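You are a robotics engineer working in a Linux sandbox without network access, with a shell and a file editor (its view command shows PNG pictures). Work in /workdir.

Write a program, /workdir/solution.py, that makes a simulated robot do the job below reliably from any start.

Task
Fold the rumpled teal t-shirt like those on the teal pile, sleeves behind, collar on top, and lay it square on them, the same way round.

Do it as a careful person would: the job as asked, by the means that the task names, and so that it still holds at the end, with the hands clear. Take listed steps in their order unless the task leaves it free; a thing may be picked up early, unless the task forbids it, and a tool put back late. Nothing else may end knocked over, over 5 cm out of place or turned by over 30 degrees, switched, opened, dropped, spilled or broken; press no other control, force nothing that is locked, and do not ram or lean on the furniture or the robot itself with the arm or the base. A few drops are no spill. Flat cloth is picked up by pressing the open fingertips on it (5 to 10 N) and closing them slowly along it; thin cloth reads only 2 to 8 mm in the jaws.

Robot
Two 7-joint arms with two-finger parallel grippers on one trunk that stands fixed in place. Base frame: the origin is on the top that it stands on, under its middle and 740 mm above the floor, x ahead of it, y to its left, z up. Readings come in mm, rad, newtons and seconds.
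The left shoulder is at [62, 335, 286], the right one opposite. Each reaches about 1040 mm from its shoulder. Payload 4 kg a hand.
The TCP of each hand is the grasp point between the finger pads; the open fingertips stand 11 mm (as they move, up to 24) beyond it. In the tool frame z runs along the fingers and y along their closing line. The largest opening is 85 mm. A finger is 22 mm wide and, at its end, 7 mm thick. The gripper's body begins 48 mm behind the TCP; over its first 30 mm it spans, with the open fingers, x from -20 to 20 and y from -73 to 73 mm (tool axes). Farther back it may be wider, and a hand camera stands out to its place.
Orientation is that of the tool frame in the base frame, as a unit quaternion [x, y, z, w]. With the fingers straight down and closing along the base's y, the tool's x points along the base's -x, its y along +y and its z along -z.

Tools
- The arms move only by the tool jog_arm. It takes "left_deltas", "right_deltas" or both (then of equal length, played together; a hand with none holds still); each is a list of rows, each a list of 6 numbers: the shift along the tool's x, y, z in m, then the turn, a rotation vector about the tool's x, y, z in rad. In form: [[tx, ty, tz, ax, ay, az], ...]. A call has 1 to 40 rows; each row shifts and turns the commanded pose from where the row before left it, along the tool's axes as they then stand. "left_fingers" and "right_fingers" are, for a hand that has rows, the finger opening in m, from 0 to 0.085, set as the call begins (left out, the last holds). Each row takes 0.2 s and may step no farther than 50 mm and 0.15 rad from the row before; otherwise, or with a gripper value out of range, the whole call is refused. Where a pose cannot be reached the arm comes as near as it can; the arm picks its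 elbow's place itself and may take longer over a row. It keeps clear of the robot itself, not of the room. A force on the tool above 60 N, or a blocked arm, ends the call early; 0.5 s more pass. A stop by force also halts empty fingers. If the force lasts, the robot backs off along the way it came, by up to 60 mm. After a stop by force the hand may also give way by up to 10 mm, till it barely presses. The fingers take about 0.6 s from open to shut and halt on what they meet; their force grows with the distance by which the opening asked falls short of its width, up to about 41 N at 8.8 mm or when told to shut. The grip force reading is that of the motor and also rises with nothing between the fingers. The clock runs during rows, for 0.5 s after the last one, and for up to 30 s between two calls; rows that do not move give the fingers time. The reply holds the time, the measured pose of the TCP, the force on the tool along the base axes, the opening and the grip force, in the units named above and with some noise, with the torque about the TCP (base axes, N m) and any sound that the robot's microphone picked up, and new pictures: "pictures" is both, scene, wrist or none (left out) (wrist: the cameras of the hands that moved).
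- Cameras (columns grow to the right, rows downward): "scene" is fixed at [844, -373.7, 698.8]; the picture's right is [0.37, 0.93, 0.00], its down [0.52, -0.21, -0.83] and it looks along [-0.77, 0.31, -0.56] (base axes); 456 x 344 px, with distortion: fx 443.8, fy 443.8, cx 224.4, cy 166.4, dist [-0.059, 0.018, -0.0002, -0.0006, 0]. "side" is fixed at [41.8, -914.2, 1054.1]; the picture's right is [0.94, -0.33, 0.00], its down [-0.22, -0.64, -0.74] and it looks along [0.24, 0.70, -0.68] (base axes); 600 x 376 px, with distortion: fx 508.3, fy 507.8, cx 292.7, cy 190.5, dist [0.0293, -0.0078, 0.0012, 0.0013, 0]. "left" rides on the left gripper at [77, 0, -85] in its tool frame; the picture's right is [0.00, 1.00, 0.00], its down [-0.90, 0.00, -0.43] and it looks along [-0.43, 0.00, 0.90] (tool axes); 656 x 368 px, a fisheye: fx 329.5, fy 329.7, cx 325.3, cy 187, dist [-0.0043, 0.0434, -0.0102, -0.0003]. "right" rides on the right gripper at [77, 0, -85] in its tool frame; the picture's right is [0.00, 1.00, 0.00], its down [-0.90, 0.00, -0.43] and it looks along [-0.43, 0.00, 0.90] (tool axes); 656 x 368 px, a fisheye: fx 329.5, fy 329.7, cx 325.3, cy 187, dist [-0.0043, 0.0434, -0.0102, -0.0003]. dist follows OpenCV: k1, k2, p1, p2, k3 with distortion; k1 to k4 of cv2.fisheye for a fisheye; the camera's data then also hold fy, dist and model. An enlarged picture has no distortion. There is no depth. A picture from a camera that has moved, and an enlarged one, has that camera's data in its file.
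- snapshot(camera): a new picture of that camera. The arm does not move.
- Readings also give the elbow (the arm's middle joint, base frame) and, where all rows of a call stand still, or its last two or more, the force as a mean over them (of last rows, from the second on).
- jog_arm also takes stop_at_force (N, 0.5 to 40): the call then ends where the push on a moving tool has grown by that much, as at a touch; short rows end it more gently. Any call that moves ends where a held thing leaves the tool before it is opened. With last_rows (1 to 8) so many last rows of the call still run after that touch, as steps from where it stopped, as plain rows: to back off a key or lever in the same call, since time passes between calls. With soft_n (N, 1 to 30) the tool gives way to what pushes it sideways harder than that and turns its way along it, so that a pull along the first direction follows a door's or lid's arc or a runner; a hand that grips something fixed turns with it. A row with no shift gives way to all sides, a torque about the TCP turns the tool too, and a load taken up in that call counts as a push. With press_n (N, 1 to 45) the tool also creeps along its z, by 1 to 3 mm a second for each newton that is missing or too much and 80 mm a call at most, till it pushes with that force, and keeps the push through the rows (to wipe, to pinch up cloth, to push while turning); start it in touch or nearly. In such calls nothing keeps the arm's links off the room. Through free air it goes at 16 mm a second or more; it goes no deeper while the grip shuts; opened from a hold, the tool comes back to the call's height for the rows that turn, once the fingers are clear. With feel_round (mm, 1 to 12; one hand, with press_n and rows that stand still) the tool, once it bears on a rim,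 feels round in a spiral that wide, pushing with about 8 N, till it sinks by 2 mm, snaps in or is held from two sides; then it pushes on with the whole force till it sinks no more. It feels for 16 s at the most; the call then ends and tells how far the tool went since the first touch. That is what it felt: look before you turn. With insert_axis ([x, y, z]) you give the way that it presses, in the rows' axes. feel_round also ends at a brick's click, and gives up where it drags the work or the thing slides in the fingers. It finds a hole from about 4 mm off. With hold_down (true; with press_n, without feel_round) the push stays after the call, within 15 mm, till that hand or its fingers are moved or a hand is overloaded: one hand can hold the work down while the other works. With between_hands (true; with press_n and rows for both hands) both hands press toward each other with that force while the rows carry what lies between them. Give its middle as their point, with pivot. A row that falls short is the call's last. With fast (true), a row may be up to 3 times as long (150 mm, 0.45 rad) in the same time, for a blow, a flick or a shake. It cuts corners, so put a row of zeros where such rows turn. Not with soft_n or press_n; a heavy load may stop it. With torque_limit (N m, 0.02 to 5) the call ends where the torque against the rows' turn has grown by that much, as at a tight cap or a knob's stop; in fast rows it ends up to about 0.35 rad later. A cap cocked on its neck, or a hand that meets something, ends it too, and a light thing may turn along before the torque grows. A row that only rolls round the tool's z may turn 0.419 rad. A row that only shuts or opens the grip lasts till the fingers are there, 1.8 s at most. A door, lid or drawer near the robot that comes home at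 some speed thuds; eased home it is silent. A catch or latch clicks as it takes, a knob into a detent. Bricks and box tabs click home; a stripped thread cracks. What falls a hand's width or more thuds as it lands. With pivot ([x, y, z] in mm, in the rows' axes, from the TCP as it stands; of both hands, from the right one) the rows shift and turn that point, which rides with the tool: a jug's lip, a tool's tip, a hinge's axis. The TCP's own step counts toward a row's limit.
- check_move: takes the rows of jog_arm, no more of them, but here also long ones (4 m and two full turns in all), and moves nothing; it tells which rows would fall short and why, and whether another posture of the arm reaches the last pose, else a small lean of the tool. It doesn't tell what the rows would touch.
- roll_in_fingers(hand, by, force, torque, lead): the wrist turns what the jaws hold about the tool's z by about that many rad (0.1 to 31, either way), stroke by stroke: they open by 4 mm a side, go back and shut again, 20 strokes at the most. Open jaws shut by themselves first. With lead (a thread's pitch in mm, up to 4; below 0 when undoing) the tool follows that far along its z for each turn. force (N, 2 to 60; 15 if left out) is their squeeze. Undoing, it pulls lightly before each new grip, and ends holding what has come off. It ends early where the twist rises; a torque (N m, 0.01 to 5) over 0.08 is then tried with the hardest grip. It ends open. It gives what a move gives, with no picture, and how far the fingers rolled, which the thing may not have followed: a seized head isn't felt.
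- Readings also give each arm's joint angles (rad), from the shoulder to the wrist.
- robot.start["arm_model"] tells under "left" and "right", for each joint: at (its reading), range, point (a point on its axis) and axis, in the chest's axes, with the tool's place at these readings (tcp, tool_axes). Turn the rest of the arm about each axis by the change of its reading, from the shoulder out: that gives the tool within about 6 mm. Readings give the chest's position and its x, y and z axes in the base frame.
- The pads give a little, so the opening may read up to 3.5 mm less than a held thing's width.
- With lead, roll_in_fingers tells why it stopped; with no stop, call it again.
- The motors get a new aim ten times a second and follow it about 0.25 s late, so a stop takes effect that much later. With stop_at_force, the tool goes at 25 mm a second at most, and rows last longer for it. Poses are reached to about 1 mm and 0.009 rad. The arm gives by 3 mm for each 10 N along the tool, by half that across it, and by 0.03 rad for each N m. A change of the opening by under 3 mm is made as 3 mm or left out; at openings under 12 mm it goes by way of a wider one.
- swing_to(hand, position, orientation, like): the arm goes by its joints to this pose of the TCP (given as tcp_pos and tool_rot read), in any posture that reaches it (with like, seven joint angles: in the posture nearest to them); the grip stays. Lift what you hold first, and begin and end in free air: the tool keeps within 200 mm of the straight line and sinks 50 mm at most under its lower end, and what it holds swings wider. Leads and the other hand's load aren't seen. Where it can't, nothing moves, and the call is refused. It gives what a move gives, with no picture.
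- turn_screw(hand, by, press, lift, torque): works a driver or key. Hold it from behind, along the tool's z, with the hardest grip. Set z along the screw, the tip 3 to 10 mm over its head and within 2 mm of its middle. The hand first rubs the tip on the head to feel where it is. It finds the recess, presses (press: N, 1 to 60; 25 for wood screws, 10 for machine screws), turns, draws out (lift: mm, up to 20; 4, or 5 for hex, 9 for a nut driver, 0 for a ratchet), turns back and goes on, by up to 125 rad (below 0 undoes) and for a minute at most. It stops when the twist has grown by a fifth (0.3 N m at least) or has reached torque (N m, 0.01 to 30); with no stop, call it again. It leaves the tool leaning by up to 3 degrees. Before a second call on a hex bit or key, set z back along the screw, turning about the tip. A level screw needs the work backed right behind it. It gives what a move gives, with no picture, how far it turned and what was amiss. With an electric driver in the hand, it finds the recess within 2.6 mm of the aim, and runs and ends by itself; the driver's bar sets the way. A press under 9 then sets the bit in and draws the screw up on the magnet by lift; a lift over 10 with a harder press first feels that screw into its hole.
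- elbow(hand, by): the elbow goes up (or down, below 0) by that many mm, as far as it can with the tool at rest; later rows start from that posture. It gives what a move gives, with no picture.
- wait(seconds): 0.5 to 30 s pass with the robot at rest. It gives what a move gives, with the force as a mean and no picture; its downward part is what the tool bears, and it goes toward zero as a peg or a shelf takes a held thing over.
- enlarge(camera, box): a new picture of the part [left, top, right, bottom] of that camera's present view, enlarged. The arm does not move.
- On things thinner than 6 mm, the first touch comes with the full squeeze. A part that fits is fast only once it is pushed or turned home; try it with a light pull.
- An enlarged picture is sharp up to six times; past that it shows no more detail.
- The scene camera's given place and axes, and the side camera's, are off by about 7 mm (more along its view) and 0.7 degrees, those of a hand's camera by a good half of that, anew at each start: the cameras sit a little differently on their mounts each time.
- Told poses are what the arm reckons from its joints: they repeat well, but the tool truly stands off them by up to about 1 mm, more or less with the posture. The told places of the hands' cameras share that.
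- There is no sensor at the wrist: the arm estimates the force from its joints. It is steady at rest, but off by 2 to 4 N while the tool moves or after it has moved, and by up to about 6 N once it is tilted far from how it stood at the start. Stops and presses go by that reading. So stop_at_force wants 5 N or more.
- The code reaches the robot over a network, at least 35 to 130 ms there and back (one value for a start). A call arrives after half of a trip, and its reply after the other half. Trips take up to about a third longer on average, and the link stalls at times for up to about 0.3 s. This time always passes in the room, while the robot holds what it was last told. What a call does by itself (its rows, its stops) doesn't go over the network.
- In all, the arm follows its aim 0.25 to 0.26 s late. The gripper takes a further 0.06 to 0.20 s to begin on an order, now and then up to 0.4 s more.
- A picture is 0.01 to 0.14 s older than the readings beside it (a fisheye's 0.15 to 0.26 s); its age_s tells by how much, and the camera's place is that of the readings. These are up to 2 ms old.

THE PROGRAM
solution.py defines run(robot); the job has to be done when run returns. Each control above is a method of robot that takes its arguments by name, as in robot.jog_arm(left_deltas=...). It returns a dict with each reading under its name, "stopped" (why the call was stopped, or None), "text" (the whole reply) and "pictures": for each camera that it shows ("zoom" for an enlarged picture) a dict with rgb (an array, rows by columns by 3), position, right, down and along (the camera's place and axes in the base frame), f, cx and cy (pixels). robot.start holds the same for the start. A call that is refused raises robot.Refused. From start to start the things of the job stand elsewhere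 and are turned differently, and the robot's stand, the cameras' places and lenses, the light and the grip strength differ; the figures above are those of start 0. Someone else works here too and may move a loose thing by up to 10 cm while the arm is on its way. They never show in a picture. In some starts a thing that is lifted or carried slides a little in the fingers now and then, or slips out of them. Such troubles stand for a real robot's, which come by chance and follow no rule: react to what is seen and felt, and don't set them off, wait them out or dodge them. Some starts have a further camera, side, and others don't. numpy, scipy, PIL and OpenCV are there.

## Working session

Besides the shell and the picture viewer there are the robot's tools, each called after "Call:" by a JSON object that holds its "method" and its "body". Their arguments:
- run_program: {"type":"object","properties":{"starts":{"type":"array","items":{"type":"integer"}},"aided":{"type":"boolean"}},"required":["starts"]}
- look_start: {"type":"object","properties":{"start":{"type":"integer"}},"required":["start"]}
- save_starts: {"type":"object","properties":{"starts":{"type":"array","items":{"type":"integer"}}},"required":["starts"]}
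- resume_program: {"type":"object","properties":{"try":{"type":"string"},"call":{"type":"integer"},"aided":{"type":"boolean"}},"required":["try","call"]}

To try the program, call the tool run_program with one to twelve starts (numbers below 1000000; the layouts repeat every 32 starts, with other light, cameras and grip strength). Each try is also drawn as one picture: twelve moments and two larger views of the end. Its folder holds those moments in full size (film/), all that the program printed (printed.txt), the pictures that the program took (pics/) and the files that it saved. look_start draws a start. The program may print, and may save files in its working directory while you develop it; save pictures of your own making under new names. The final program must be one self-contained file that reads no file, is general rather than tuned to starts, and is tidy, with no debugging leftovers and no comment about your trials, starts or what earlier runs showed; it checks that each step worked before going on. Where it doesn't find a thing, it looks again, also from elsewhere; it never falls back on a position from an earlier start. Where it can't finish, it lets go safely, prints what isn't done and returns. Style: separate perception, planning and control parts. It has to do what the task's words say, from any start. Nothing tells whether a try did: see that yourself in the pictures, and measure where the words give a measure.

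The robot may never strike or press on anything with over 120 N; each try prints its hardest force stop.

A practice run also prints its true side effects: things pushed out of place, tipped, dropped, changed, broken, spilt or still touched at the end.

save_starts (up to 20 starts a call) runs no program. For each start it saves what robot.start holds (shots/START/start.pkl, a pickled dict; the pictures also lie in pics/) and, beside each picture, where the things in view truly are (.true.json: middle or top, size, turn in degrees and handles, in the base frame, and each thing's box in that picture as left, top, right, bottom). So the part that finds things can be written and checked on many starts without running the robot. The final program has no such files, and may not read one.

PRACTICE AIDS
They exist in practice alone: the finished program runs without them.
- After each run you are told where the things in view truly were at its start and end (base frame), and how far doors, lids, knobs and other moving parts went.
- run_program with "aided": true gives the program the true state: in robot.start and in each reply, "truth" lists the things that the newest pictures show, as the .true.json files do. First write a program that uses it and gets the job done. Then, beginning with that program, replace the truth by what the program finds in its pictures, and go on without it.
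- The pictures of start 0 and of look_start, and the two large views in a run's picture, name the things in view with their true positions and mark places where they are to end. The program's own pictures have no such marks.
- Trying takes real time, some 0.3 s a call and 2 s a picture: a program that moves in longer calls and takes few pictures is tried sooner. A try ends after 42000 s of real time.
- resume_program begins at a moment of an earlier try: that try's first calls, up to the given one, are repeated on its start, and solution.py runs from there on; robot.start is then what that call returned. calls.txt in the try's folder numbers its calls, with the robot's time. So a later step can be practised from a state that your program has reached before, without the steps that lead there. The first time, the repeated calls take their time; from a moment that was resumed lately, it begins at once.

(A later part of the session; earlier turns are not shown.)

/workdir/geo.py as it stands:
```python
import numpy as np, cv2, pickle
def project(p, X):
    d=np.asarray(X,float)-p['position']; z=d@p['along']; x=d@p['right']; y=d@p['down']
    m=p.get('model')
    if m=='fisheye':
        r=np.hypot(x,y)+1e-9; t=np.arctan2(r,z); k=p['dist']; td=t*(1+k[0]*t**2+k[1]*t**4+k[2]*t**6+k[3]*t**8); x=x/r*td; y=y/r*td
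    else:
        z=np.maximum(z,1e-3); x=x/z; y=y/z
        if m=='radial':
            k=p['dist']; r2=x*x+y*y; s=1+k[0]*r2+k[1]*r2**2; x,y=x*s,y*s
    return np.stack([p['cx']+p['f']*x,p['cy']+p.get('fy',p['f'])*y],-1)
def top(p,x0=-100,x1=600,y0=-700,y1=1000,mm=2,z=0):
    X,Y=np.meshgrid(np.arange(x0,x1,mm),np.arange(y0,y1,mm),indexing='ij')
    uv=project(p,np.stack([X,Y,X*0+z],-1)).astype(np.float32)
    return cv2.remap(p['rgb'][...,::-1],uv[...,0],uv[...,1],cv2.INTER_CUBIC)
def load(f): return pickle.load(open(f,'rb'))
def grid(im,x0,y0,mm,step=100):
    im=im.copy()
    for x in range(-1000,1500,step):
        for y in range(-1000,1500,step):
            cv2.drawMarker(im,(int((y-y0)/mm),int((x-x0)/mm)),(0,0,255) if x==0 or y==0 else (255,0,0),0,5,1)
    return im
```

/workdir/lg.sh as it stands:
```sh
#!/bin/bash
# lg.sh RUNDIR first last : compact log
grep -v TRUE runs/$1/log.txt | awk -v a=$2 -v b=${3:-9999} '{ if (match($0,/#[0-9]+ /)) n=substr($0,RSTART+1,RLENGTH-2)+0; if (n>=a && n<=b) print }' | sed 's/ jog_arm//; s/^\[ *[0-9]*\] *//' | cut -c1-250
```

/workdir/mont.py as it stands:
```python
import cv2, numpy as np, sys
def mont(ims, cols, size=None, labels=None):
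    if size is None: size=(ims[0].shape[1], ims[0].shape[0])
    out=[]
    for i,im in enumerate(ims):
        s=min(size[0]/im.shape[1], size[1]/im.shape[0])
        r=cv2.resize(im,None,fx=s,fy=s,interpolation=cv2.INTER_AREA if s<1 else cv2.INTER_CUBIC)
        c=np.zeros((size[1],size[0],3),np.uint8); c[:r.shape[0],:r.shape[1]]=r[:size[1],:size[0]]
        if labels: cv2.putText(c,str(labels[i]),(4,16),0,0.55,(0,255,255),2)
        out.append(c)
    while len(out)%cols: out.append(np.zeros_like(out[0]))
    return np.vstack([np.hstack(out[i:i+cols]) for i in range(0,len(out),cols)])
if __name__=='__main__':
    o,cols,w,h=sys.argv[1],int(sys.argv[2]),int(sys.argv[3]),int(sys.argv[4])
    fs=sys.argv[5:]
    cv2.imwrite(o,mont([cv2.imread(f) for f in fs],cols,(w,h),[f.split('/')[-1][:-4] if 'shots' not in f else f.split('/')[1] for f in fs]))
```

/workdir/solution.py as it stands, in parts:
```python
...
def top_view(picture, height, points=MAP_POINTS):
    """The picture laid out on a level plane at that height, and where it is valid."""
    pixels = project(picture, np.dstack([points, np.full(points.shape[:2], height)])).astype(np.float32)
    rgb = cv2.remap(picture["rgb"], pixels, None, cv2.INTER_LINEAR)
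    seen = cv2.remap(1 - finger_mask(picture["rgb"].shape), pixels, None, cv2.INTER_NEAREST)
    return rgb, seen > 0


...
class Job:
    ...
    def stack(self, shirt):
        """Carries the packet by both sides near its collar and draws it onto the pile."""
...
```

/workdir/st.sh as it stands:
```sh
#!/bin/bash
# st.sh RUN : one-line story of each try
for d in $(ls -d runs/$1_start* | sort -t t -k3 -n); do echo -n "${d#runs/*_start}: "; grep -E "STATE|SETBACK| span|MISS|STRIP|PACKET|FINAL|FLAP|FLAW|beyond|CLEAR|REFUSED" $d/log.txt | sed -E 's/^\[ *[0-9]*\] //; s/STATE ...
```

Call:
{"method": "run_program", "body": {"starts": [20,21,22,23,24,25,26,27,28,29,30,31], "aided": false}}

```text
start 20: the program ran to its end; ended at 1571 s after 740 calls; force stops 0; side effects: none; picture: runs/028_start20/film.png
truly, at the start (base frame, mm): teal t-shirt middle [236.0, 18.0, 33.0], its own corners (two of the hem, then the upper outer ends) [[268.0, 59.0, 35.0], [274.0, 35.0, 1.0], [223.0, -20.0, 1.0], [228.0, 138.0, 11.0]], the middle of its top edge [174.0, 34.0, 2.0], 18% lying open
truly, at the end (base frame, mm): teal t-shirt middle [304.0, 3.0, 12.0], its own corners (two of the hem, then the upper outer ends) [[290.0, 51.0, 20.0], [292.0, -249.0, 2.0], [208.0, 42.0, 1.0], [292.0, 248.0, 10.0]], the middle of its top edge [313.0, 100.0, 6.0], 39% lying open
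Not done: the teal t-shirt does not lie neatly folded on its pile (the shirt could not be spread).

start 21: the program ran to its end; ended at 295 s after 143 calls; force stops 0; side effects: none; picture: runs/028_start21/film.png
truly, at the start (base frame, mm): teal t-shirt middle [221.0, -27.0, 33.0], its own corners (two of the hem, then the upper outer ends) [[241.0, 20.0, 35.0], [254.0, -2.0, 1.0], [219.0, -68.0, 1.0], [182.0, 86.0, 11.0]], the middle of its top edge [158.0, -29.0, 2.0], 17% lying open
truly, at the end (base frame, mm): teal t-shirt middle [246.0, 713.0, 74.0], its own corners (two of the hem, then the upper outer ends) [[122.0, 681.0, 73.0], [128.0, 725.0, 72.0], [268.0, 741.0, 74.0], [298.0, 688.0, 71.0]], the middle of its top edge [130.0, 698.0, 74.0], 27% lying open; folded teal t-shirt middle [241.0, 711.0, 52.0], turned 92.0 degrees; folded teal t-shirt middle [236.0, 715.0, 31.0], turned 94.0 degrees

start 22: the program ran to its end; ended at 281 s after 142 calls; force stops 0; side effects: none; picture: runs/028_start22/film.png
truly, at the start (base frame, mm): teal t-shirt middle [243.0, -205.0, 33.0], its own corners (two of the hem, then the upper outer ends) [[249.0, -154.0, 35.0], [267.0, -171.0, 1.0], [253.0, -245.0, 1.0], [173.0, -107.0, 11.0]], the middle of its top edge [183.0, -225.0, 2.0], 17% lying open
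truly, at the end (base frame, mm): teal t-shirt middle [252.0, 520.0, 74.0], its own corners (two of the hem, then the upper outer ends) [[135.0, 484.0, 72.0], [136.0, 541.0, 72.0], [288.0, 556.0, 74.0], [265.0, 486.0, 71.0]], the middle of its top edge [130.0, 514.0, 70.0], 27% lying open; folded teal t-shirt middle [244.0, 517.0, 52.0], turned 90.0 degrees; folded teal t-shirt middle [239.0, 523.0, 31.0], turned 91.0 degrees

start 23: the program ran to its end; ended at 299 s after 142 calls; force stops 0; side effects: none; picture: runs/028_start23/film.png
truly, at the start (base frame, mm): teal t-shirt middle [331.0, 48.0, 33.0], its own corners (two of the hem, then the upper outer ends) [[362.0, 88.0, 35.0], [369.0, 64.0, 1.0], [319.0, 9.0, 1.0], [321.0, 167.0, 11.0]], the middle of its top edge [269.0, 62.0, 2.0], 17% lying open
truly, at the end (base frame, mm): teal t-shirt middle [257.0, 715.0, 75.0], its own corners (two of the hem, then the upper outer ends) [[139.0, 691.0, 64.0], [131.0, 753.0, 73.0], [284.0, 721.0, 67.0], [297.0, 680.0, 72.0]], the middle of its top edge [140.0, 703.0, 68.0], 27% lying open; folded teal t-shirt middle [244.0, 717.0, 52.0], turned 90.0 degrees; folded teal t-shirt middle [239.0, 722.0, 31.0], turned 91.0 degrees

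start 24: the program ran to its end; ended at 301 s after 142 calls; force stops 0; side effects: none; picture: runs/028_start24/film.png
truly, at the start (base frame, mm): teal t-shirt middle [282.0, 63.0, 33.0], its own corners (two of the hem, then the upper outer ends) [[303.0, 110.0, 35.0], [315.0, 88.0, 1.0], [279.0, 22.0, 1.0], [244.0, 177.0, 11.0]], the middle of its top edge [219.0, 62.0, 2.0], 17% lying open
truly, at the end (base frame, mm): teal t-shirt middle [252.0, 722.0, 75.0], its own corners (two of the hem, then the upper outer ends) [[135.0, 713.0, 70.0], [141.0, 747.0, 70.0], [276.0, 756.0, 71.0], [274.0, 670.0, 71.0]], the middle of its top edge [131.0, 714.0, 73.0], 27% lying open; folded teal t-shirt middle [244.0, 719.0, 52.0], turned 90.0 degrees; folded teal t-shirt middle [240.0, 724.0, 31.0], turned 91.0 degrees

start 25: the program ran to its end; ended at 292 s after 143 calls; force stops 0; side effects: none; picture: runs/028_start25/film.png
truly, at the start (base frame, mm): teal t-shirt middle [223.0, 3.0, 33.0], its own corners (two of the hem, then the upper outer ends) [[244.0, 50.0, 35.0], [256.0, 28.0, 1.0], [220.0, -37.0, 1.0], [187.0, 118.0, 11.0]], the middle of its top edge [159.0, 4.0, 2.0], 18% lying open
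truly, at the end (base frame, mm): teal t-shirt middle [251.0, 666.0, 76.0], its own corners (two of the hem, then the upper outer ends) [[128.0, 645.0, 70.0], [134.0, 691.0, 70.0], [265.0, 731.0, 73.0], [272.0, 617.0, 70.0]], the middle of its top edge [134.0, 664.0, 68.0], 25% lying open; folded teal t-shirt middle [244.0, 667.0, 52.0], turned 90.0 degrees; folded teal t-shirt middle [240.0, 673.0, 31.0], turned 91.0 degrees

start 26: the program ran to its end; ended at 286 s after 142 calls; force stops 0; side effects: none; picture: runs/028_start26/film.png
truly, at the start (base frame, mm): teal t-shirt middle [250.0, -37.0, 33.0], its own corners (two of the hem, then the upper outer ends) [[275.0, 8.0, 35.0], [285.0, -15.0, 1.0], [243.0, -77.0, 1.0], [224.0, 80.0, 11.0]], the middle of its top edge [187.0, -31.0, 2.0], 17% lying open
truly, at the end (base frame, mm): teal t-shirt middle [256.0, 621.0, 76.0], its own corners (two of the hem, then the upper outer ends) [[131.0, 585.0, 66.0], [132.0, 636.0, 72.0], [264.0, 688.0, 71.0], [286.0, 569.0, 71.0]], the middle of its top edge [139.0, 612.0, 75.0], 25% lying open; folded teal t-shirt middle [243.0, 617.0, 52.0], turned 90.0 degrees; folded teal t-shirt middle [239.0, 622.0, 31.0], turned 91.0 degrees

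start 27: the program ran to its end; ended at 54 s after 25 calls; force stops 0; side effects: none; picture: runs/028_start27/film.png
truly, at the start (base frame, mm): teal t-shirt middle [139.0, -77.0, 33.0], its own corners (two of the hem, then the upper outer ends) [[119.0, -124.0, 35.0], [107.0, -102.0, 1.0], [141.0, -36.0, 1.0], [178.0, -190.0, 11.0]], the middle of its top edge [202.0, -75.0, 2.0], 18% lying open
truly, at the end (base frame, mm): teal t-shirt middle [139.0, -77.0, 33.0], its own corners (two of the hem, then the upper outer ends) [[119.0, -124.0, 35.0], [107.0, -102.0, 1.0], [141.0, -36.0, 1.0], [178.0, -190.0, 11.0]], the middle of its top edge [202.0, -75.0, 2.0], 18% lying open
Not done: the teal t-shirt does not lie neatly folded on its pile (the teal pile was not found).

start 28: the program ran to its end; ended at 328 s after 156 calls; force stops 0; side effects: none; picture: runs/028_start28/film.png
truly, at the start (base frame, mm): teal t-shirt middle [249.0, -18.0, 33.0], its own corners (two of the hem, then the upper outer ends) [[265.0, 31.0, 35.0], [279.0, 10.0, 1.0], [250.0, -58.0, 1.0], [202.0, 92.0, 11.0]], the middle of its top edge [186.0, -24.0, 2.0], 18% lying open
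truly, at the end (base frame, mm): teal t-shirt middle [248.0, 717.0, 75.0], its own corners (two of the hem, then the upper outer ends) [[138.0, 716.0, 71.0], [128.0, 751.0, 73.0], [274.0, 740.0, 67.0], [268.0, 685.0, 73.0]], the middle of its top edge [135.0, 733.0, 72.0], 27% lying open; folded teal t-shirt middle [242.0, 718.0, 52.0], turned 89.0 degrees; folded teal t-shirt middle [239.0, 723.0, 31.0], turned 91.0 degrees

start 29: the program ran to its end; ended at 294 s after 142 calls; force stops 0; side effects: none; picture: runs/028_start29/film.png
truly, at the start (base frame, mm): teal t-shirt middle [272.0, -10.0, 33.0], its own corners (two of the hem, then the upper outer ends) [[310.0, 25.0, 35.0], [312.0, 0.0, 1.0], [254.0, -46.0, 1.0], [282.0, 110.0, 11.0]], the middle of its top edge [213.0, 14.0, 2.0], 17% lying open
truly, at the end (base frame, mm): teal t-shirt middle [249.0, 714.0, 76.0], its own corners (two of the hem, then the upper outer ends) [[136.0, 702.0, 64.0], [134.0, 723.0, 68.0], [241.0, 775.0, 71.0], [264.0, 689.0, 72.0]], the middle of its top edge [133.0, 715.0, 68.0], 26% lying open; folded teal t-shirt middle [245.0, 717.0, 52.0], turned 90.0 degrees; folded teal t-shirt middle [240.0, 722.0, 31.0], turned 91.0 degrees

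start 30: the program ran to its end; ended at 293 s after 142 calls; force stops 0; side effects: none; picture: runs/028_start30/film.png
truly, at the start (base frame, mm): teal t-shirt middle [246.0, 72.0, 33.0], its own corners (two of the hem, then the upper outer ends) [[274.0, 115.0, 35.0], [283.0, 91.0, 1.0], [237.0, 32.0, 1.0], [227.0, 190.0, 11.0]], the middle of its top edge [184.0, 81.0, 2.0], 17% lying open
truly, at the end (base frame, mm): teal t-shirt middle [250.0, 720.0, 75.0], its own corners (two of the hem, then the upper outer ends) [[141.0, 711.0, 71.0], [134.0, 733.0, 70.0], [279.0, 775.0, 74.0], [277.0, 703.0, 67.0]], the middle of its top edge [135.0, 715.0, 74.0], 26% lying open; folded teal t-shirt middle [242.0, 716.0, 52.0], turned 90.0 degrees; folded teal t-shirt middle [238.0, 722.0, 31.0], turned 91.0 degrees

start 31: the program ran to its end; ended at 292 s after 143 calls; force stops 0; side effects: none; picture: runs/028_start31/film.png
truly, at the start (base frame, mm): teal t-shirt middle [319.0, -122.0, 33.0], its own corners (two of the hem, then the upper outer ends) [[361.0, -92.0, 35.0], [360.0, -117.0, 1.0], [297.0, -156.0, 1.0], [344.0, -5.0, 11.0]], the middle of its top edge [264.0, -91.0, 2.0], 18% lying open
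truly, at the end (base frame, mm): teal t-shirt middle [256.0, 622.0, 74.0], its own corners (two of the hem, then the upper outer ends) [[127.0, 588.0, 70.0], [135.0, 643.0, 69.0], [280.0, 658.0, 71.0], [299.0, 571.0, 75.0]], the middle of its top edge [139.0, 606.0, 69.0], 27% lying open; folded teal t-shirt middle [244.0, 617.0, 52.0], turned 90.0 degrees; folded teal t-shirt middle [240.0, 623.0, 31.0], turned 91.0 degrees
```

```bash
cd /workdir && ./st.sh 028; grep -H -E "edge|pile \(" runs/028_*/log.txt | cut -c1-150
```

```text
20: he dr s551 st s555 re h329,-1 LAID(a148 m1.8 x55 -0.4° 349x439 p0) Fl Fr STRIP(0.0° 190x432 .91) PACKET(1.9° 205x214 .88) X[it is not folded to the size of those on the pile] CLEAR <o [ 81. 669.] c [195. 669.] ang 0.0 w 208 len 227> 57.0 he dr s360 st X[the cloth lies out of reach] he dr s570 st s500 re h334,0 MISS 1 re h337,2 MISS 2 re h337,0 MISS 0 X[the cloth could not be pinched] he dr s570 st s482 re dr s559 X[the shirt could not be spread] CLEAR <o [ 80. 669.] c [194. 671.] ang 0.9 w 209 len 229> 54.0 he dr s570 st s557 re h334,-2 LAID(a153 m1.6 x50 -1.2° 351x452 p7492) s516 st h338,4 tu h333,-87 LAID(a143 m2.3 x53 2.1° 342x453 p7380) s485 st h335,0 tu h338,-89 LAID(a140 m4.9 x61 0.5° 334x467 p7208) s484 st h327,-1 tu h321,-89 LAID(a137 m2.7 x55 2.9° 335x442 p7140) s449 X[the shirt could not be spread] CLEAR <o [ 80. 669.] c [194. 669.] ang 0.0 w 208 len 228> 55.0 he dr s570 st s495 re h337,2 LAID(a150 m1.6 x49 -0.9° 353x442 p7408) s483 st h347,1 tu h343,-91 LAID(a144 m2.6 x55 1.1° 343x452 p7328) s493 st h334,-0 tu h341,-88 LAID(a135 m6.1 x79 -0.5° 337x450 p7160) s484 st h325,1 MISS 1 st h330,0 MISS 2 st h330,0 X[the cloth slipped out of the fingers] X[the shirt could not be spread] 
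21: he dr s524 st h335,3 LAID(a157 m1.2 x71 -2.0° 349x482 p0) Fl Fr STRIP(0.0° 190x446 .96) PACKET(-2.9° 206x229 .93) FINAL(2.3° 218x234 .90) off [-7.1 -6.5] beyond [-1.2 -2.7 9. 5.6] height 86.0 53.0 creases 564.0 232.0 emblem [-10.7 -4.9] 
22: he dr s531 st h336,1 LAID(a163 m1.1 x58 0.7° 352x482 p0) Fl Fr STRIP(1.2° 194x470 .91) PACKET(0.1° 204x238 .92) FINAL(4.1° 214x239 .89) off [-3.3 -1.7] beyond [-0.2 0.2 7.2 4.7] height 81.0 53.0 creases 32.0 108.0 emblem [ 7.8 -2.1] 
23: he dr s527 st h332,1 LAID(a174 m1.6 x51 -3.1° 352x482 p0) Fl Fr STRIP(-2.7° 195x477 .93) PACKET(-4.3° 212x233 .90) FINAL(0.0° 216x234 .88) off [-0.8 -3.6] beyond [-1. 0.4 6.5 1.2] height 83.0 55.0 creases 268.0 236.0 emblem [ 0.2 -3.6] 
24: he dr s556 st h336,-0 LAID(a167 m1.1 x58 -2.4° 351x482 p0) Fl Fr STRIP(-2.3° 191x469 .90) PACKET(0.0° 208x236 .91) FINAL(0.0° 202x228 .93) off [0.1 1. ] beyond [-3.1 -0.8 -5.1 -1. ] height 90.0 57.0 creases 324.0 200.0 emblem [ 4.2 -7.6] 
25: he dr s533 st h333,-0 LAID(a165 m1.2 x57 0.1° 350x479 p0) Fl Fr STRIP(0.0° 188x466 .94) PACKET(-2.2° 200x234 .93) FINAL(3.3° 200x228 .93) off [-0.8 0.6] beyond [-5. -2.9 -3. 2.6] height 84.0 54.0 creases 488.0 212.0 emblem [ 4.5 -4.6] 
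26: he dr s536 st h339,-0 LAID(a164 m1.2 x52 1.4° 350x480 p0) Fl Fr STRIP(2.4° 186x479 .93) PACKET(2.9° 197x233 .90) FINAL(2.0° 201x227 .86) off [0.8 1.5] beyond [-1.7 1. -9. -1.5] height 89.0 53.0 creases 260.0 164.0 emblem [8.2 4.3] 
27: 
28: he dr s558 st s570 re h329,0 LAID(a161 m1.2 x56 -0.3° 342x481 p0) Fl Fr STRIP(0.0° 184x474 .92) PACKET(0.0° 202x234 .87) FINAL(-2.4° 215x236 .87) off [-6.9 1.4] beyond [ 1. -4.7 0.9 10.6] height 85.0 54.0 creases 700.0 332.0 emblem [ 5.2 -10.4] 
29: he dr s520 st h338,-3 LAID(a165 m0.9 x50 0.1° 351x482 p0) Fl Fr STRIP(-1.2° 190x472 .92) PACKET(-1.5° 197x235 .94) FINAL(1.4° 204x231 .91) off [-1.4 -0.4] beyond [-3. -1.3 -2.9 3.3] height 87.0 56.0 creases 372.0 292.0 emblem [ 3.3 -10.3] 
30: he dr s518 st h337,-3 LAID(a163 m0.9 x61 -2.9° 352x482 p0) Fl Fr STRIP(-3.6° 190x462 .93) PACKET(-2.6° 200x229 .94) FINAL(0.7° 210x233 .89) off [-6.3 -2. ] beyond [-1.6 -4.9 1. 8.8] height 82.0 53.0 creases 380.0 144.0 emblem [ 6.8 -11.8] 
31: he dr s553 st h334,-1 LAID(a156 m1.0 x73 -1.7° 346x478 p0) Fl Fr STRIP(-0.6° 192x446 .95) PACKET(-1.4° 208x232 .90) FINAL(1.4° 219x231 .91) off [1.1 1.3] beyond [ 4.8 0.3 3. -1.1] height 83.0 54.0 creases 1040.0 256.0 emblem [ 4.8 -4.1] 
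runs/028_start20/log.txt:[  38] pile (array([194.0, 669.0]) <o [ 81. 669.] c [194. 669.] ang -0.0 w 208 len 226> 57.0
runs/028_start20/log.txt:[  38] edge 432.0 mount {'left': [2.1, -5.1, 8.9, -3.4, -2.6, -6.3], 'right': [1.5, 3.0, 9.8, 3.0, 7.4, -4.3]}
runs/028_start21/log.txt:[  36] pile (array([243.6, 718.0]) <o [129. 718.] c [244. 718.] ang -0.1 w 210 len 229> 54.0
runs/028_start21/log.txt:[  36] edge 478.0 mount {'left': [3.5, -2.3, 5.5, 0.4, -0.8, -1.9], 'right': [-3.7, 2.0, -0.5, -3.8, 3.7, 7.1]}
runs/028_start22/log.txt:[  36] pile (array([243.7, 517.9]) <o [129. 518.] c [244. 518.] ang -0.2 w 210 len 229> 51.0
runs/028_start22/log.txt:[  36] edge 479.0 mount {'left': [5.6, -2.0, 3.3, 10.7, 5.6, 3.5], 'right': [-0.6, 1.4, -2.5, -6.6, 2.3, -7.6]}
runs/028_start23/log.txt:[  40] pile (array([245.0, 718.5]) <o [130. 717.] c [245. 718.] ang 0.7 w 210 len 229> 56.0
runs/028_start23/log.txt:[  40] edge 478.0 mount {'left': [-1.0, -0.1, -1.9, -2.1, 1.8, 8.4], 'right': [1.1, -3.9, 6.4, 1.2, 0.5, -2.2]}
runs/028_start24/log.txt:[  41] pile (array([244.0, 719.6]) <o [130. 718.] c [244. 720.] ang 0.7 w 207 len 228> 59.0
runs/028_start24/log.txt:[  41] edge 479.0 mount {'left': [2.6, 1.2, 3.2, 4.8, 0.1, -6.4], 'right': [6.2, 1.9, -0.0, -0.2, -5.2, -0.5]}
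runs/028_start25/log.txt:[  38] pile (array([244.6, 669.0]) <o [131. 669.] c [245. 669.] ang -0.0 w 208 len 227> 55.0
runs/028_start25/log.txt:[  38] edge 480.0 mount {'left': [0.1, -2.9, 9.2, -3.9, -5.9, -1.5], 'right': [1.6, -7.1, 3.8, -1.9, 4.2, -2.0]}
runs/028_start26/log.txt:[  39] pile (array([245.0, 619.0]) <o [131. 619.] c [245. 619.] ang 0.0 w 208 len 228> 56.0
runs/028_start26/log.txt:[  39] edge 480.0 mount {'left': [-4.4, 1.0, 10.1, 0.3, -1.1, -1.8], 'right': [-0.5, -2.5, -3.2, 2.4, -0.2, 5.0]}
runs/028_start28/log.txt:[  40] pile (array([246.2, 718.1]) <o [132. 717.] c [246. 718.] ang 0.8 w 209 len 228> 57.0
runs/028_start28/log.txt:[  40] edge 480.0 mount {'left': [-0.6, 1.8, 4.1, -0.1, 0.6, -4.5], 'right': [2.4, -1.9, -3.1, 0.7, -1.6, 1.0]}
runs/028_start29/log.txt:[  36] pile (array([243.4, 719.0]) <o [130. 719.] c [243. 719.] ang 0.0 w 208 len 227> 55.0
runs/028_start29/log.txt:[  36] edge 479.0 mount {'left': [5.0, -2.0, 2.2, -1.3, 14.1, -9.2], 'right': [3.7, -0.6, -5.3, 1.9, -2.0, 2.8]}
runs/028_start30/log.txt:[  40] pile (array([243.1, 717.0]) <o [129. 717.] c [243. 717.] ang 0.0 w 208 len 228> 54.0
runs/028_start30/log.txt:[  40] edge 478.0 mount {'left': [1.7, 1.2, -7.4, 5.6, -1.4, -2.6], 'right': [-1.5, -0.9, 4.8, 0.4, 2.4, -6.9]}
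runs/028_start31/log.txt:[  39] pile (array([243.0, 618.0]) <o [129. 618.] c [243. 618.] ang -0.0 w 210 len 228> 55.0
runs/028_start31/log.txt:[  39] edge 478.0 mount {'left': [3.8, -1.3, 4.5, 0.2, -5.8, -5.2], 'right': [-0.6, 3.9, -1.5, -2.0, 1.2, 8.8]}
```

View /workdir/runs/028_start27/film.png

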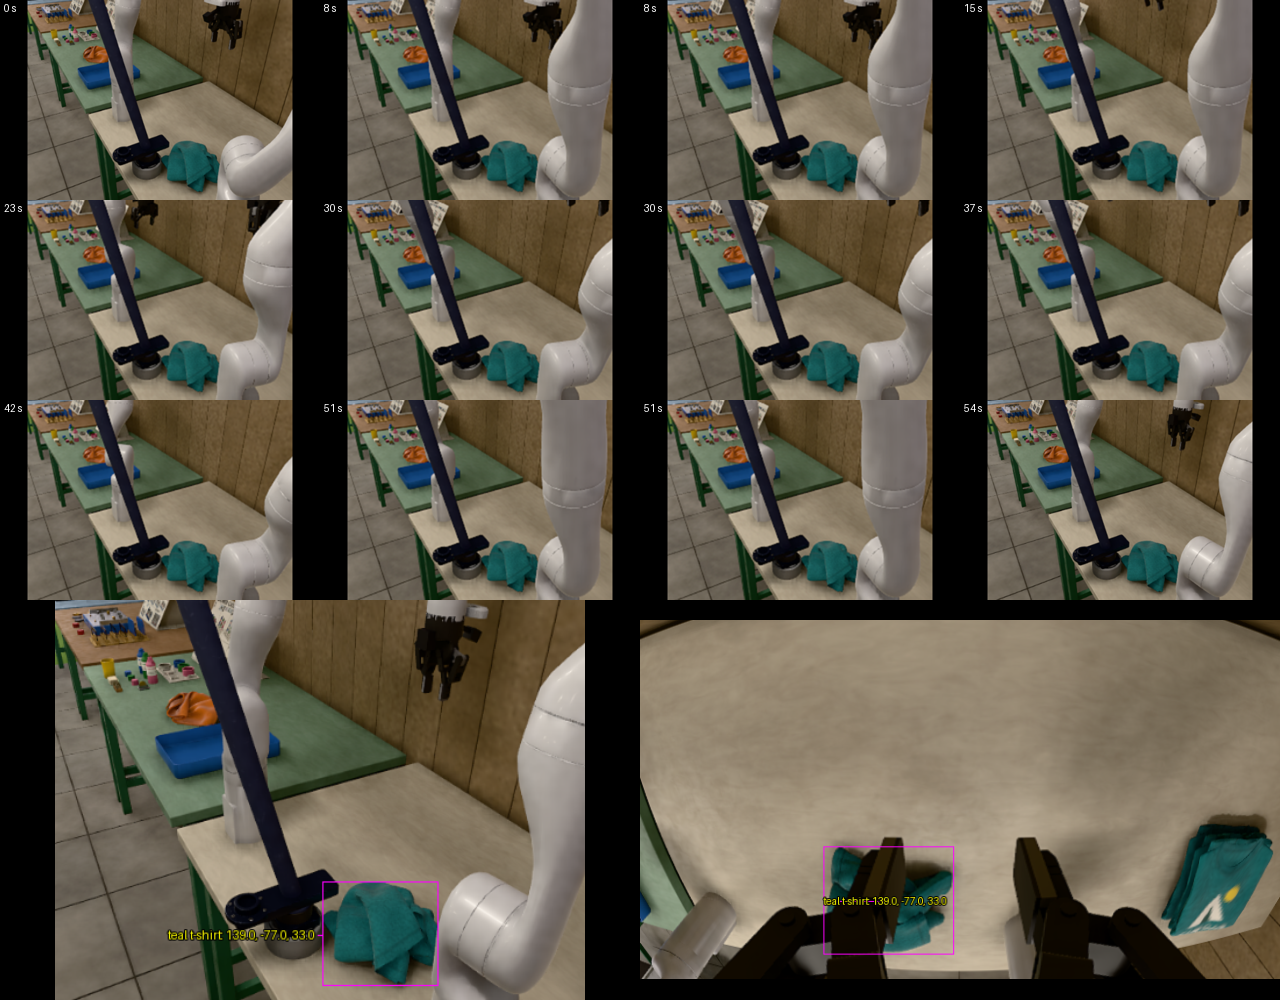

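View /workdir/runs/028_start20/film.png

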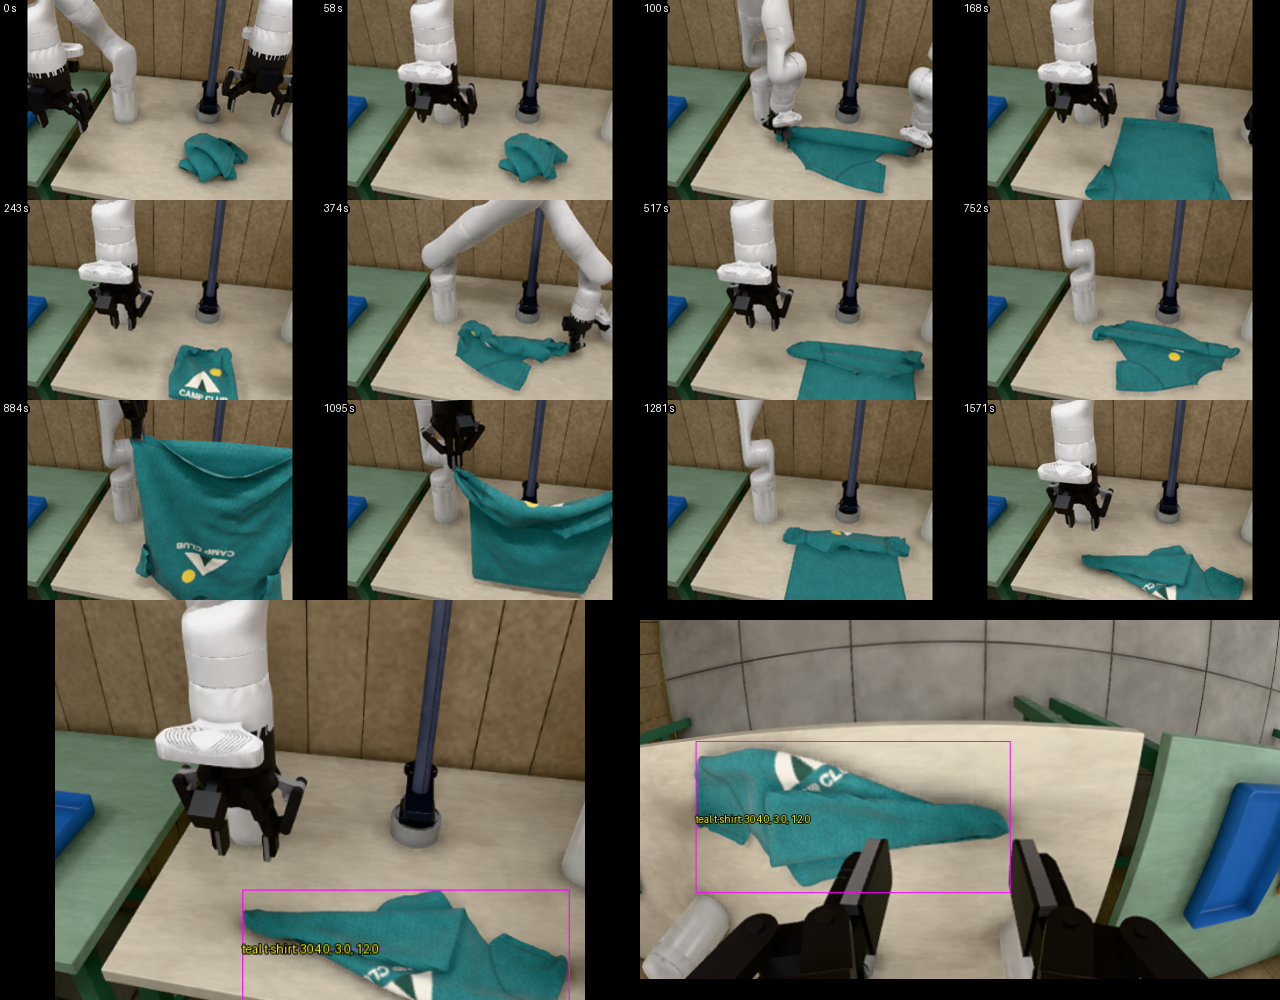

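```bash
cd /workdir && cat fin.py lk2.py; ./fin.py 028 4 1.0; cp v/a.jpg v/b.jpg; ./lg.sh 028_start27 0 | head -40; ls runs/028_start27
```

```text
#!/usr/bin/env python3
"""fin.py RUN cols mm: every final view, with the pile's real outline box"""
import sys,cv2
from data import *
from mont import mont
mm=float(sys.argv[3]); ims=[];lab=[]
for name,ps,t,T in tagged(sys.argv[1],'FINAL',True):
    oy=round((pile_y(name.split(':')[0])-17)/50)*50+17; x0,y0=95,-150
    pts=np.stack(np.meshgrid(np.arange(x0,395,mm),np.arange(y0,150,mm)+oy,indexing='ij'),-1)
    im=np.uint8(255*(S.top_view(ps[0],80,pts)[0][...,::-1]/255.)**.8).copy()
    cv2.rectangle(im,(int((-102-y0)/mm),int((130-x0)/mm)),(int((103-y0)/mm),int((360-x0)/mm)),(255,255,255),1)
    if t:
        for k,c in enumerate(t['own_corners']+[t['neck']]): cv2.circle(im,(int((c[1]-y0-oy)/mm),int((c[0]-x0)/mm)),3,[(0,0,255),(0,0,255),(0,255,255),(0,255,255),(255,0,255)][k],1)
    ims.append(im); lab.append(name[4:])
cv2.imwrite('v/a.jpg',mont(ims,int(sys.argv[2]),None,lab))
#!/usr/bin/env python3
"""lk2.py RUN cols mm TAG [x0 x1 y0 y1 z] [all]: the look just before a log line with TAG"""
import sys,cv2,itertools,re
from data import *
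from mont import mont
from geo import grid
run=sys.argv[1]; cols=int(sys.argv[2]); mm=float(sys.argv[3]); tag=sys.argv[4]
x0,x1,y0,y1,z=map(float,sys.argv[5:10]) if len(sys.argv)>5 else (10,560,-300,300,5)
ims=[];lab=[]
for name,ps,t,_ in tagged(run,tag,len(sys.argv)>10):
    pts=np.stack(np.meshgrid(np.arange(x0,x1,mm),np.arange(y0,y1,mm),indexing='ij'),-1); a=0;w=1e-9
    for p in ps:
        rgb,seen=S.top_view(p,z,pts); tr=(seen+1e-9)*np.exp(-np.minimum(np.sum((pts-p['position'][:2])**2,-1)/120**2,15))+1e-20; a=a+rgb*tr[...,None]; w=w*1+tr
    im=np.float32(a/(w-1e-9)[...,None])[...,::-1]; im=grid(np.uint8(255*(im/255)**0.8).copy(),x0,y0,mm)
    if t:
        for k,c in enumerate(t['own_corners']+[t['neck']]): cv2.circle(im,(int((c[1]-y0)/mm),int((c[0]-x0)/mm)),3,[(0,0,255),(0,0,255),(0,255,255),(0,255,255),(255,0,255)][k],1)
    ims.append(im); lab.append(name[4:])
cv2.imwrite('v/a.jpg',mont(ims,cols,None,lab))
#1 swing_to t=7.7 | l [364,97,365] F[0,0,0] w85.1 q[25,10,-15,85,3,85,140] e[128,305,700] | r [400,-330,450] F[0,-1,-3] w85.1 q[-5,-11,-3,93,-1,77,1] e[-18,-329,699] 
#2 swing_to t=15.3 | l [400,331,450] F[-1,-1,-2] w85.1 q[-5,-11,-4,93,-1,78,1] e[-18,328,699] | r [400,-330,450] F[0,-2,-3] w85.1 q[-5,-11,-3,93,-1,78,1] e[-18,-329,699] 
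#3 t=17.9 | l [230,600,480] F[0,-1,-2] w85.1 q[-15,-7,49,81,-8,97,63] e[15,326,704] | r [328,-150,300] F[0,1,0] w85.1 q[18,4,-17,104,1,72,85] e[88,-327,706] 
#6 t=22.8 | l [280,560,329] F[0,0,0] w85.1 q[-20,-4,18,107,9,71,-65] e[33,326,706] | r [299,-130,450] F[1,1,-2] w85.1 q[73,3,29,78,6,104,-122] e[74,-305,706] 
#9 t=26.9 | l [330,249,300] F[0,1,0] w85.1 q[19,-3,2,110,0,72,103] e[44,341,706] | r [329,-251,280] F[0,1,-1] w85.1 q[61,-3,42,114,3,68,-19] e[55,-352,706] 
#12 t=30.1 | l [244,150,550] F[1,1,-1] w85.1 q[-30,-26,-37,75,-17,105,-15] e[-107,242,662] | r [244,-151,551] F[0,-1,-3] w85.1 q[70,-13,4,76,19,106,-59] e[33,-423,695] 
#15 t=34.8 | l [230,600,479] F[-1,-1,-2] w85.1 q[-13,-7,50,81,-8,97,62] e[14,327,704] 
#17 t=36.6 | l [230,450,479] F[1,2,0] w85.1 q[-15,-23,17,93,-1,97,32] e[-101,292,673] 
#19 t=39.2 | l [230,760,478] F[-1,0,0] w85.1 q[-47,25,60,54,-39,112,90] e[176,468,666] 
#21 t=40.7 | l [230,760,478] F[-1,0,0] w45.1 q[-47,25,60,54,-39,112,90] e[176,467,667] | r [244,-151,551] F[0,0,-2] w45.1 q[73,-13,6,76,19,106,-60] e[37,-424,695] 
#22 t=42.0 | l [231,760,578] F[-1,-1,-1] w45.1 q[-47,18,62,45,-42,112,85] e[147,434,684] | r [244,-151,651] F[0,-2,-3] w45.1 q[73,-19,-3,66,28,104,-62] e[26,-462,684] 
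#23 swing_to t=44.7 | l [245,560,550] F[0,2,-1] w45.1 q[-7,-13,42,72,-4,103,48] e[-31,326,697] | r [244,-151,651] F[-1,-2,-4] w45.1 q[73,-19,-3,67,28,104,-62] e[26,-462,684] 
#24 swing_to t=51.0 | l [245,560,550] F[0,2,0] w45.1 q[-7,-13,42,72,-4,103,48] e[-31,326,697] | r [245,-560,550] F[0,1,-3] w45.1 q[-7,-13,42,72,-4,102,48] e[-32,-326,696] 
#25 t=53.7 | l [441,202,320] F[-2,-1,0] w45.1 q[10,14,-11,89,3,78,-21] e[157,318,695] | r [439,-201,320] F[0,2,-2] w45.1 q[10,13,-11,89,3,78,-22] e[154,-319,696] 
c004.pkl
c005.pkl
c007.pkl
c008.pkl
c010.pkl
c011.pkl
c013.pkl
c014.pkl
c016.pkl
c018.pkl
c020.pkl
calls.txt
film
film.png
log.txt
pics
printed.txt
solution.py
```

View /workdir/v/b.jpg

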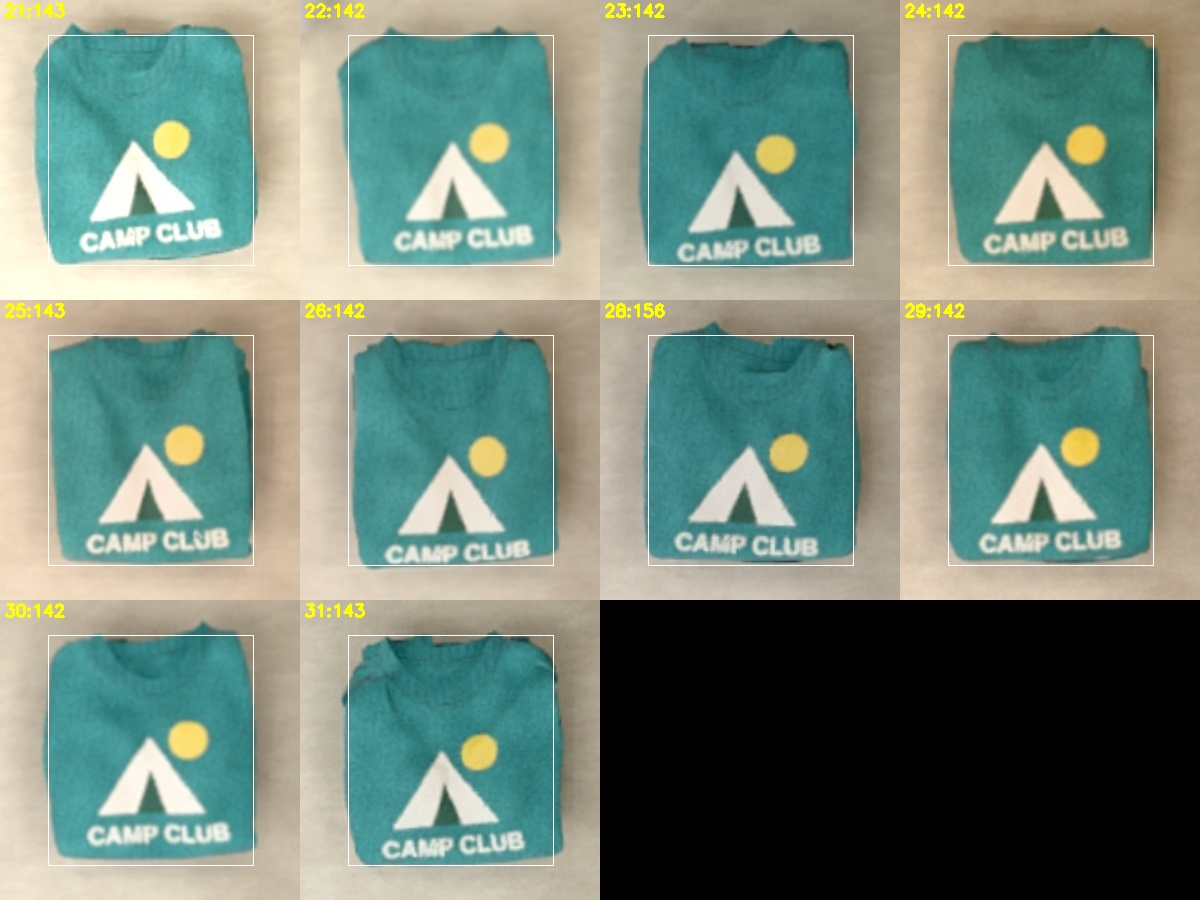

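```bash
cd /workdir && cat data.py geo.py | head -70; python3 - <<'E'
import pickle,numpy as np,cv2
import solution as S
from geo import grid
x0,x1,y0,y1,mm=-300,900,-1000,1000,2.0
pts=np.stack(np.meshgrid(np.arange(x0,x1,mm),np.arange(y0,y1,mm),indexing='ij'),-1); a=0;w=0
for n in (4,13,14,20):
    p=list(pickle.load(open('runs/028_start27/c%03d.pkl'%n,'rb'))['pictures'].values())[0]
    rgb,seen=S.top_view(p,0,pts); tr=(seen+1e-9)*np.exp(-np.minimum(np.sum((pts-p['position'][:2])**2,-1)/220**2,40))+1e-40; a=a+rgb*tr[...,None]; w=w+tr
im=np.uint8(a/w[...,None])[...,::-1].copy()
cv2.imwrite('v/a.jpg',grid(im,x0,y0,mm))
E
```

```text
"""looks(run) -> list of (label, pictures(list, remounted), truth)"""
import glob,pickle,re,ast,numpy as np,solution as S
def mounts(d):
    for l in open(d+'/log.txt'):
        if 'mount {' in l:
            m=ast.literal_eval(l[l.index('{'):]); return {h:np.array(v)/[1,1,1,1000,1000,1000] for h,v in m.items()}
    return {h:np.zeros(6) for h in S.HANDS}
def looks(run,first=15):
    out=[]
    for d in sorted([d for r in run.split(',') for d in glob.glob(f'runs/{r}' if 'start' in r else f'runs/{r}*')],key=lambda s:(s[:8],len(s),s)):
        M=mounts(d); last=-5
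        for f in sorted(glob.glob(d+'/c*.pkl')):
            n=int(f[-7:-4])
            if n<first: continue
            D=pickle.load(open(f,'rb'))
            ps=[S.remounted(p,M[c]) for c,p in D['pictures'].items() if c in M]
            if not ps: continue
            t=next((t for t in D['truth'] or [] if t['name']=='teal t-shirt'),None)
            if n==last+1: out[-1][1].extend(ps); out[-1][2]=out[-1][2] or t
            else: out.append([d[5:8]+'/'+d.split('start')[-1]+':%d'%n,ps,t,D['truth']])
            last=n
    return out

def pile_y(k):
    r,n=k.split('/')
    for l in open(f'runs/{r}_start{n}/log.txt'):
        m=re.search(r'pile \(array\(\[ *([-\d.]+) *, *([-\d.]+)',l)
        if m: return float(m.group(2))
    return 617

def tagged(run,tag,every=False):
    import itertools
    out=[]
    for k,G in itertools.groupby(looks(run,0),lambda l:l[0].split(':')[0]):
        L=list(G); r,s=k.split('/'); n=0; seen=set()
        for l in open(f'runs/{r}_start{s}/log.txt'):
            m=re.search(r'#(\d+) ',l)
            if m: n=int(m.group(1))
            if re.search(tag,l):
                c=[x for x in L if int(x[0].split(':')[1])<=n+1]
                if c and c[-1][0] not in seen: out.append(c[-1]); seen.add(c[-1][0])
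                if not every: break
    return out
import numpy as np, cv2, pickle
def project(p, X):
    d=np.asarray(X,float)-p['position']; z=d@p['along']; x=d@p['right']; y=d@p['down']
    m=p.get('model')
    if m=='fisheye':
        r=np.hypot(x,y)+1e-9; t=np.arctan2(r,z); k=p['dist']; td=t*(1+k[0]*t**2+k[1]*t**4+k[2]*t**6+k[3]*t**8); x=x/r*td; y=y/r*td
    else:
        z=np.maximum(z,1e-3); x=x/z; y=y/z
        if m=='radial':
            k=p['dist']; r2=x*x+y*y; s=1+k[0]*r2+k[1]*r2**2; x,y=x*s,y*s
    return np.stack([p['cx']+p['f']*x,p['cy']+p.get('fy',p['f'])*y],-1)
def top(p,x0=-100,x1=600,y0=-700,y1=1000,mm=2,z=0):
    X,Y=np.meshgrid(np.arange(x0,x1,mm),np.arange(y0,y1,mm),indexing='ij')
    uv=project(p,np.stack([X,Y,X*0+z],-1)).astype(np.float32)
    return cv2.remap(p['rgb'][...,::-1],uv[...,0],uv[...,1],cv2.INTER_CUBIC)
def load(f): return pickle.load(open(f,'rb'))
def grid(im,x0,y0,mm,step=100):
    im=im.copy()
    for x in range(-1000,1500,step):
        for y in range(-1000,1500,step):
            cv2.drawMarker(im,(int((y-y0)/mm),int((x-x0)/mm)),(0,0,255) if x==0 or y==0 else (255,0,0),0,5,1)
    return im
```

View /workdir/v/a.jpg

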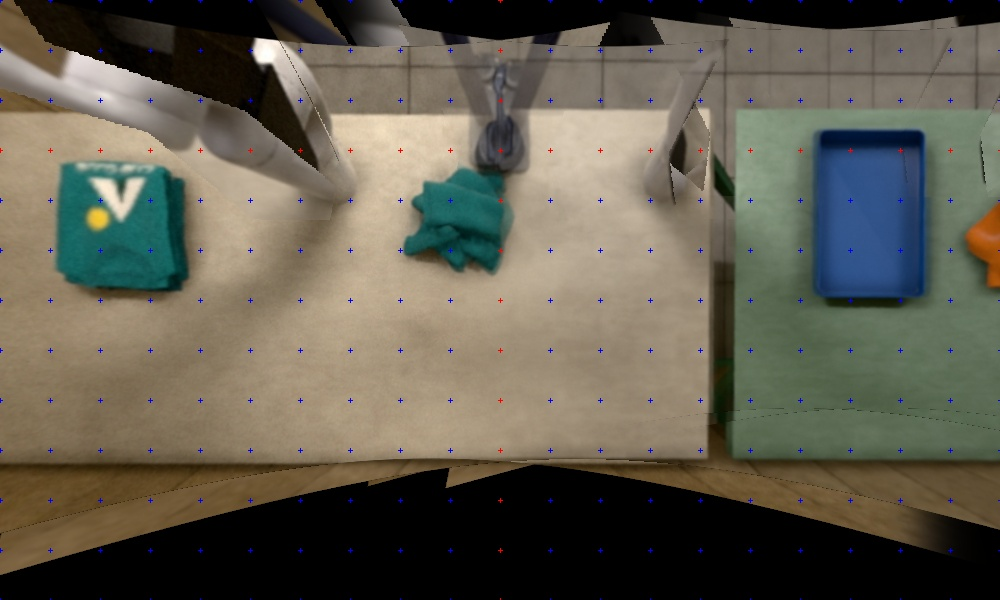

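```bash
cd /workdir && ./lk2.py 028_start20 8 3.2 'STATE|STRIP|PACKET' 0 560 -320 320 5 all; grep -l "STATE turned" runs/*/log.txt; for r in 021 022 023 024; do ./st.sh $r | grep " tu " | cut -c1-600; done
```

```text
runs/014_start4/log.txt
runs/014_start9/log.txt
runs/016_start9/log.txt
runs/024_start18/log.txt
runs/027_start114/log.txt
runs/027_start50/log.txt
runs/028_start20/log.txt
18: he dr s534 st h334,-0 LAID(a135 m1.4 x73 -1.8° 354x481 p0) Fl Fr STRIP(2.5° 190x415 .89) PACKET(0.9° 210x232 .90) X[its front is not on top as on the pile] CLEAR <o [ 80. 567.] c [195. 567.] ang 0.1 w 208 len 229> 54.0 he dr s564 st s492 re dr s482 st s570 re dr s570 st s524 re h333,3 LAID(a136 m1.5 x61 0.6° 348x483 p0) Fl Fr STRIP(1.6° 202x414 .90) PACKET(1.5° 219x235 .88) X[its front is not on top as on the pile] CLEAR <o [ 80. 567.] c [194. 567.] ang 0.0 w 208 len 229> 53.0 he dr s529 st s567 re dr s550 st s452 re h335,3 MISS 1 re h337,1 LAID(a143 m4.3 x43 7.9° 347x422 p7580) s498 st h3
```

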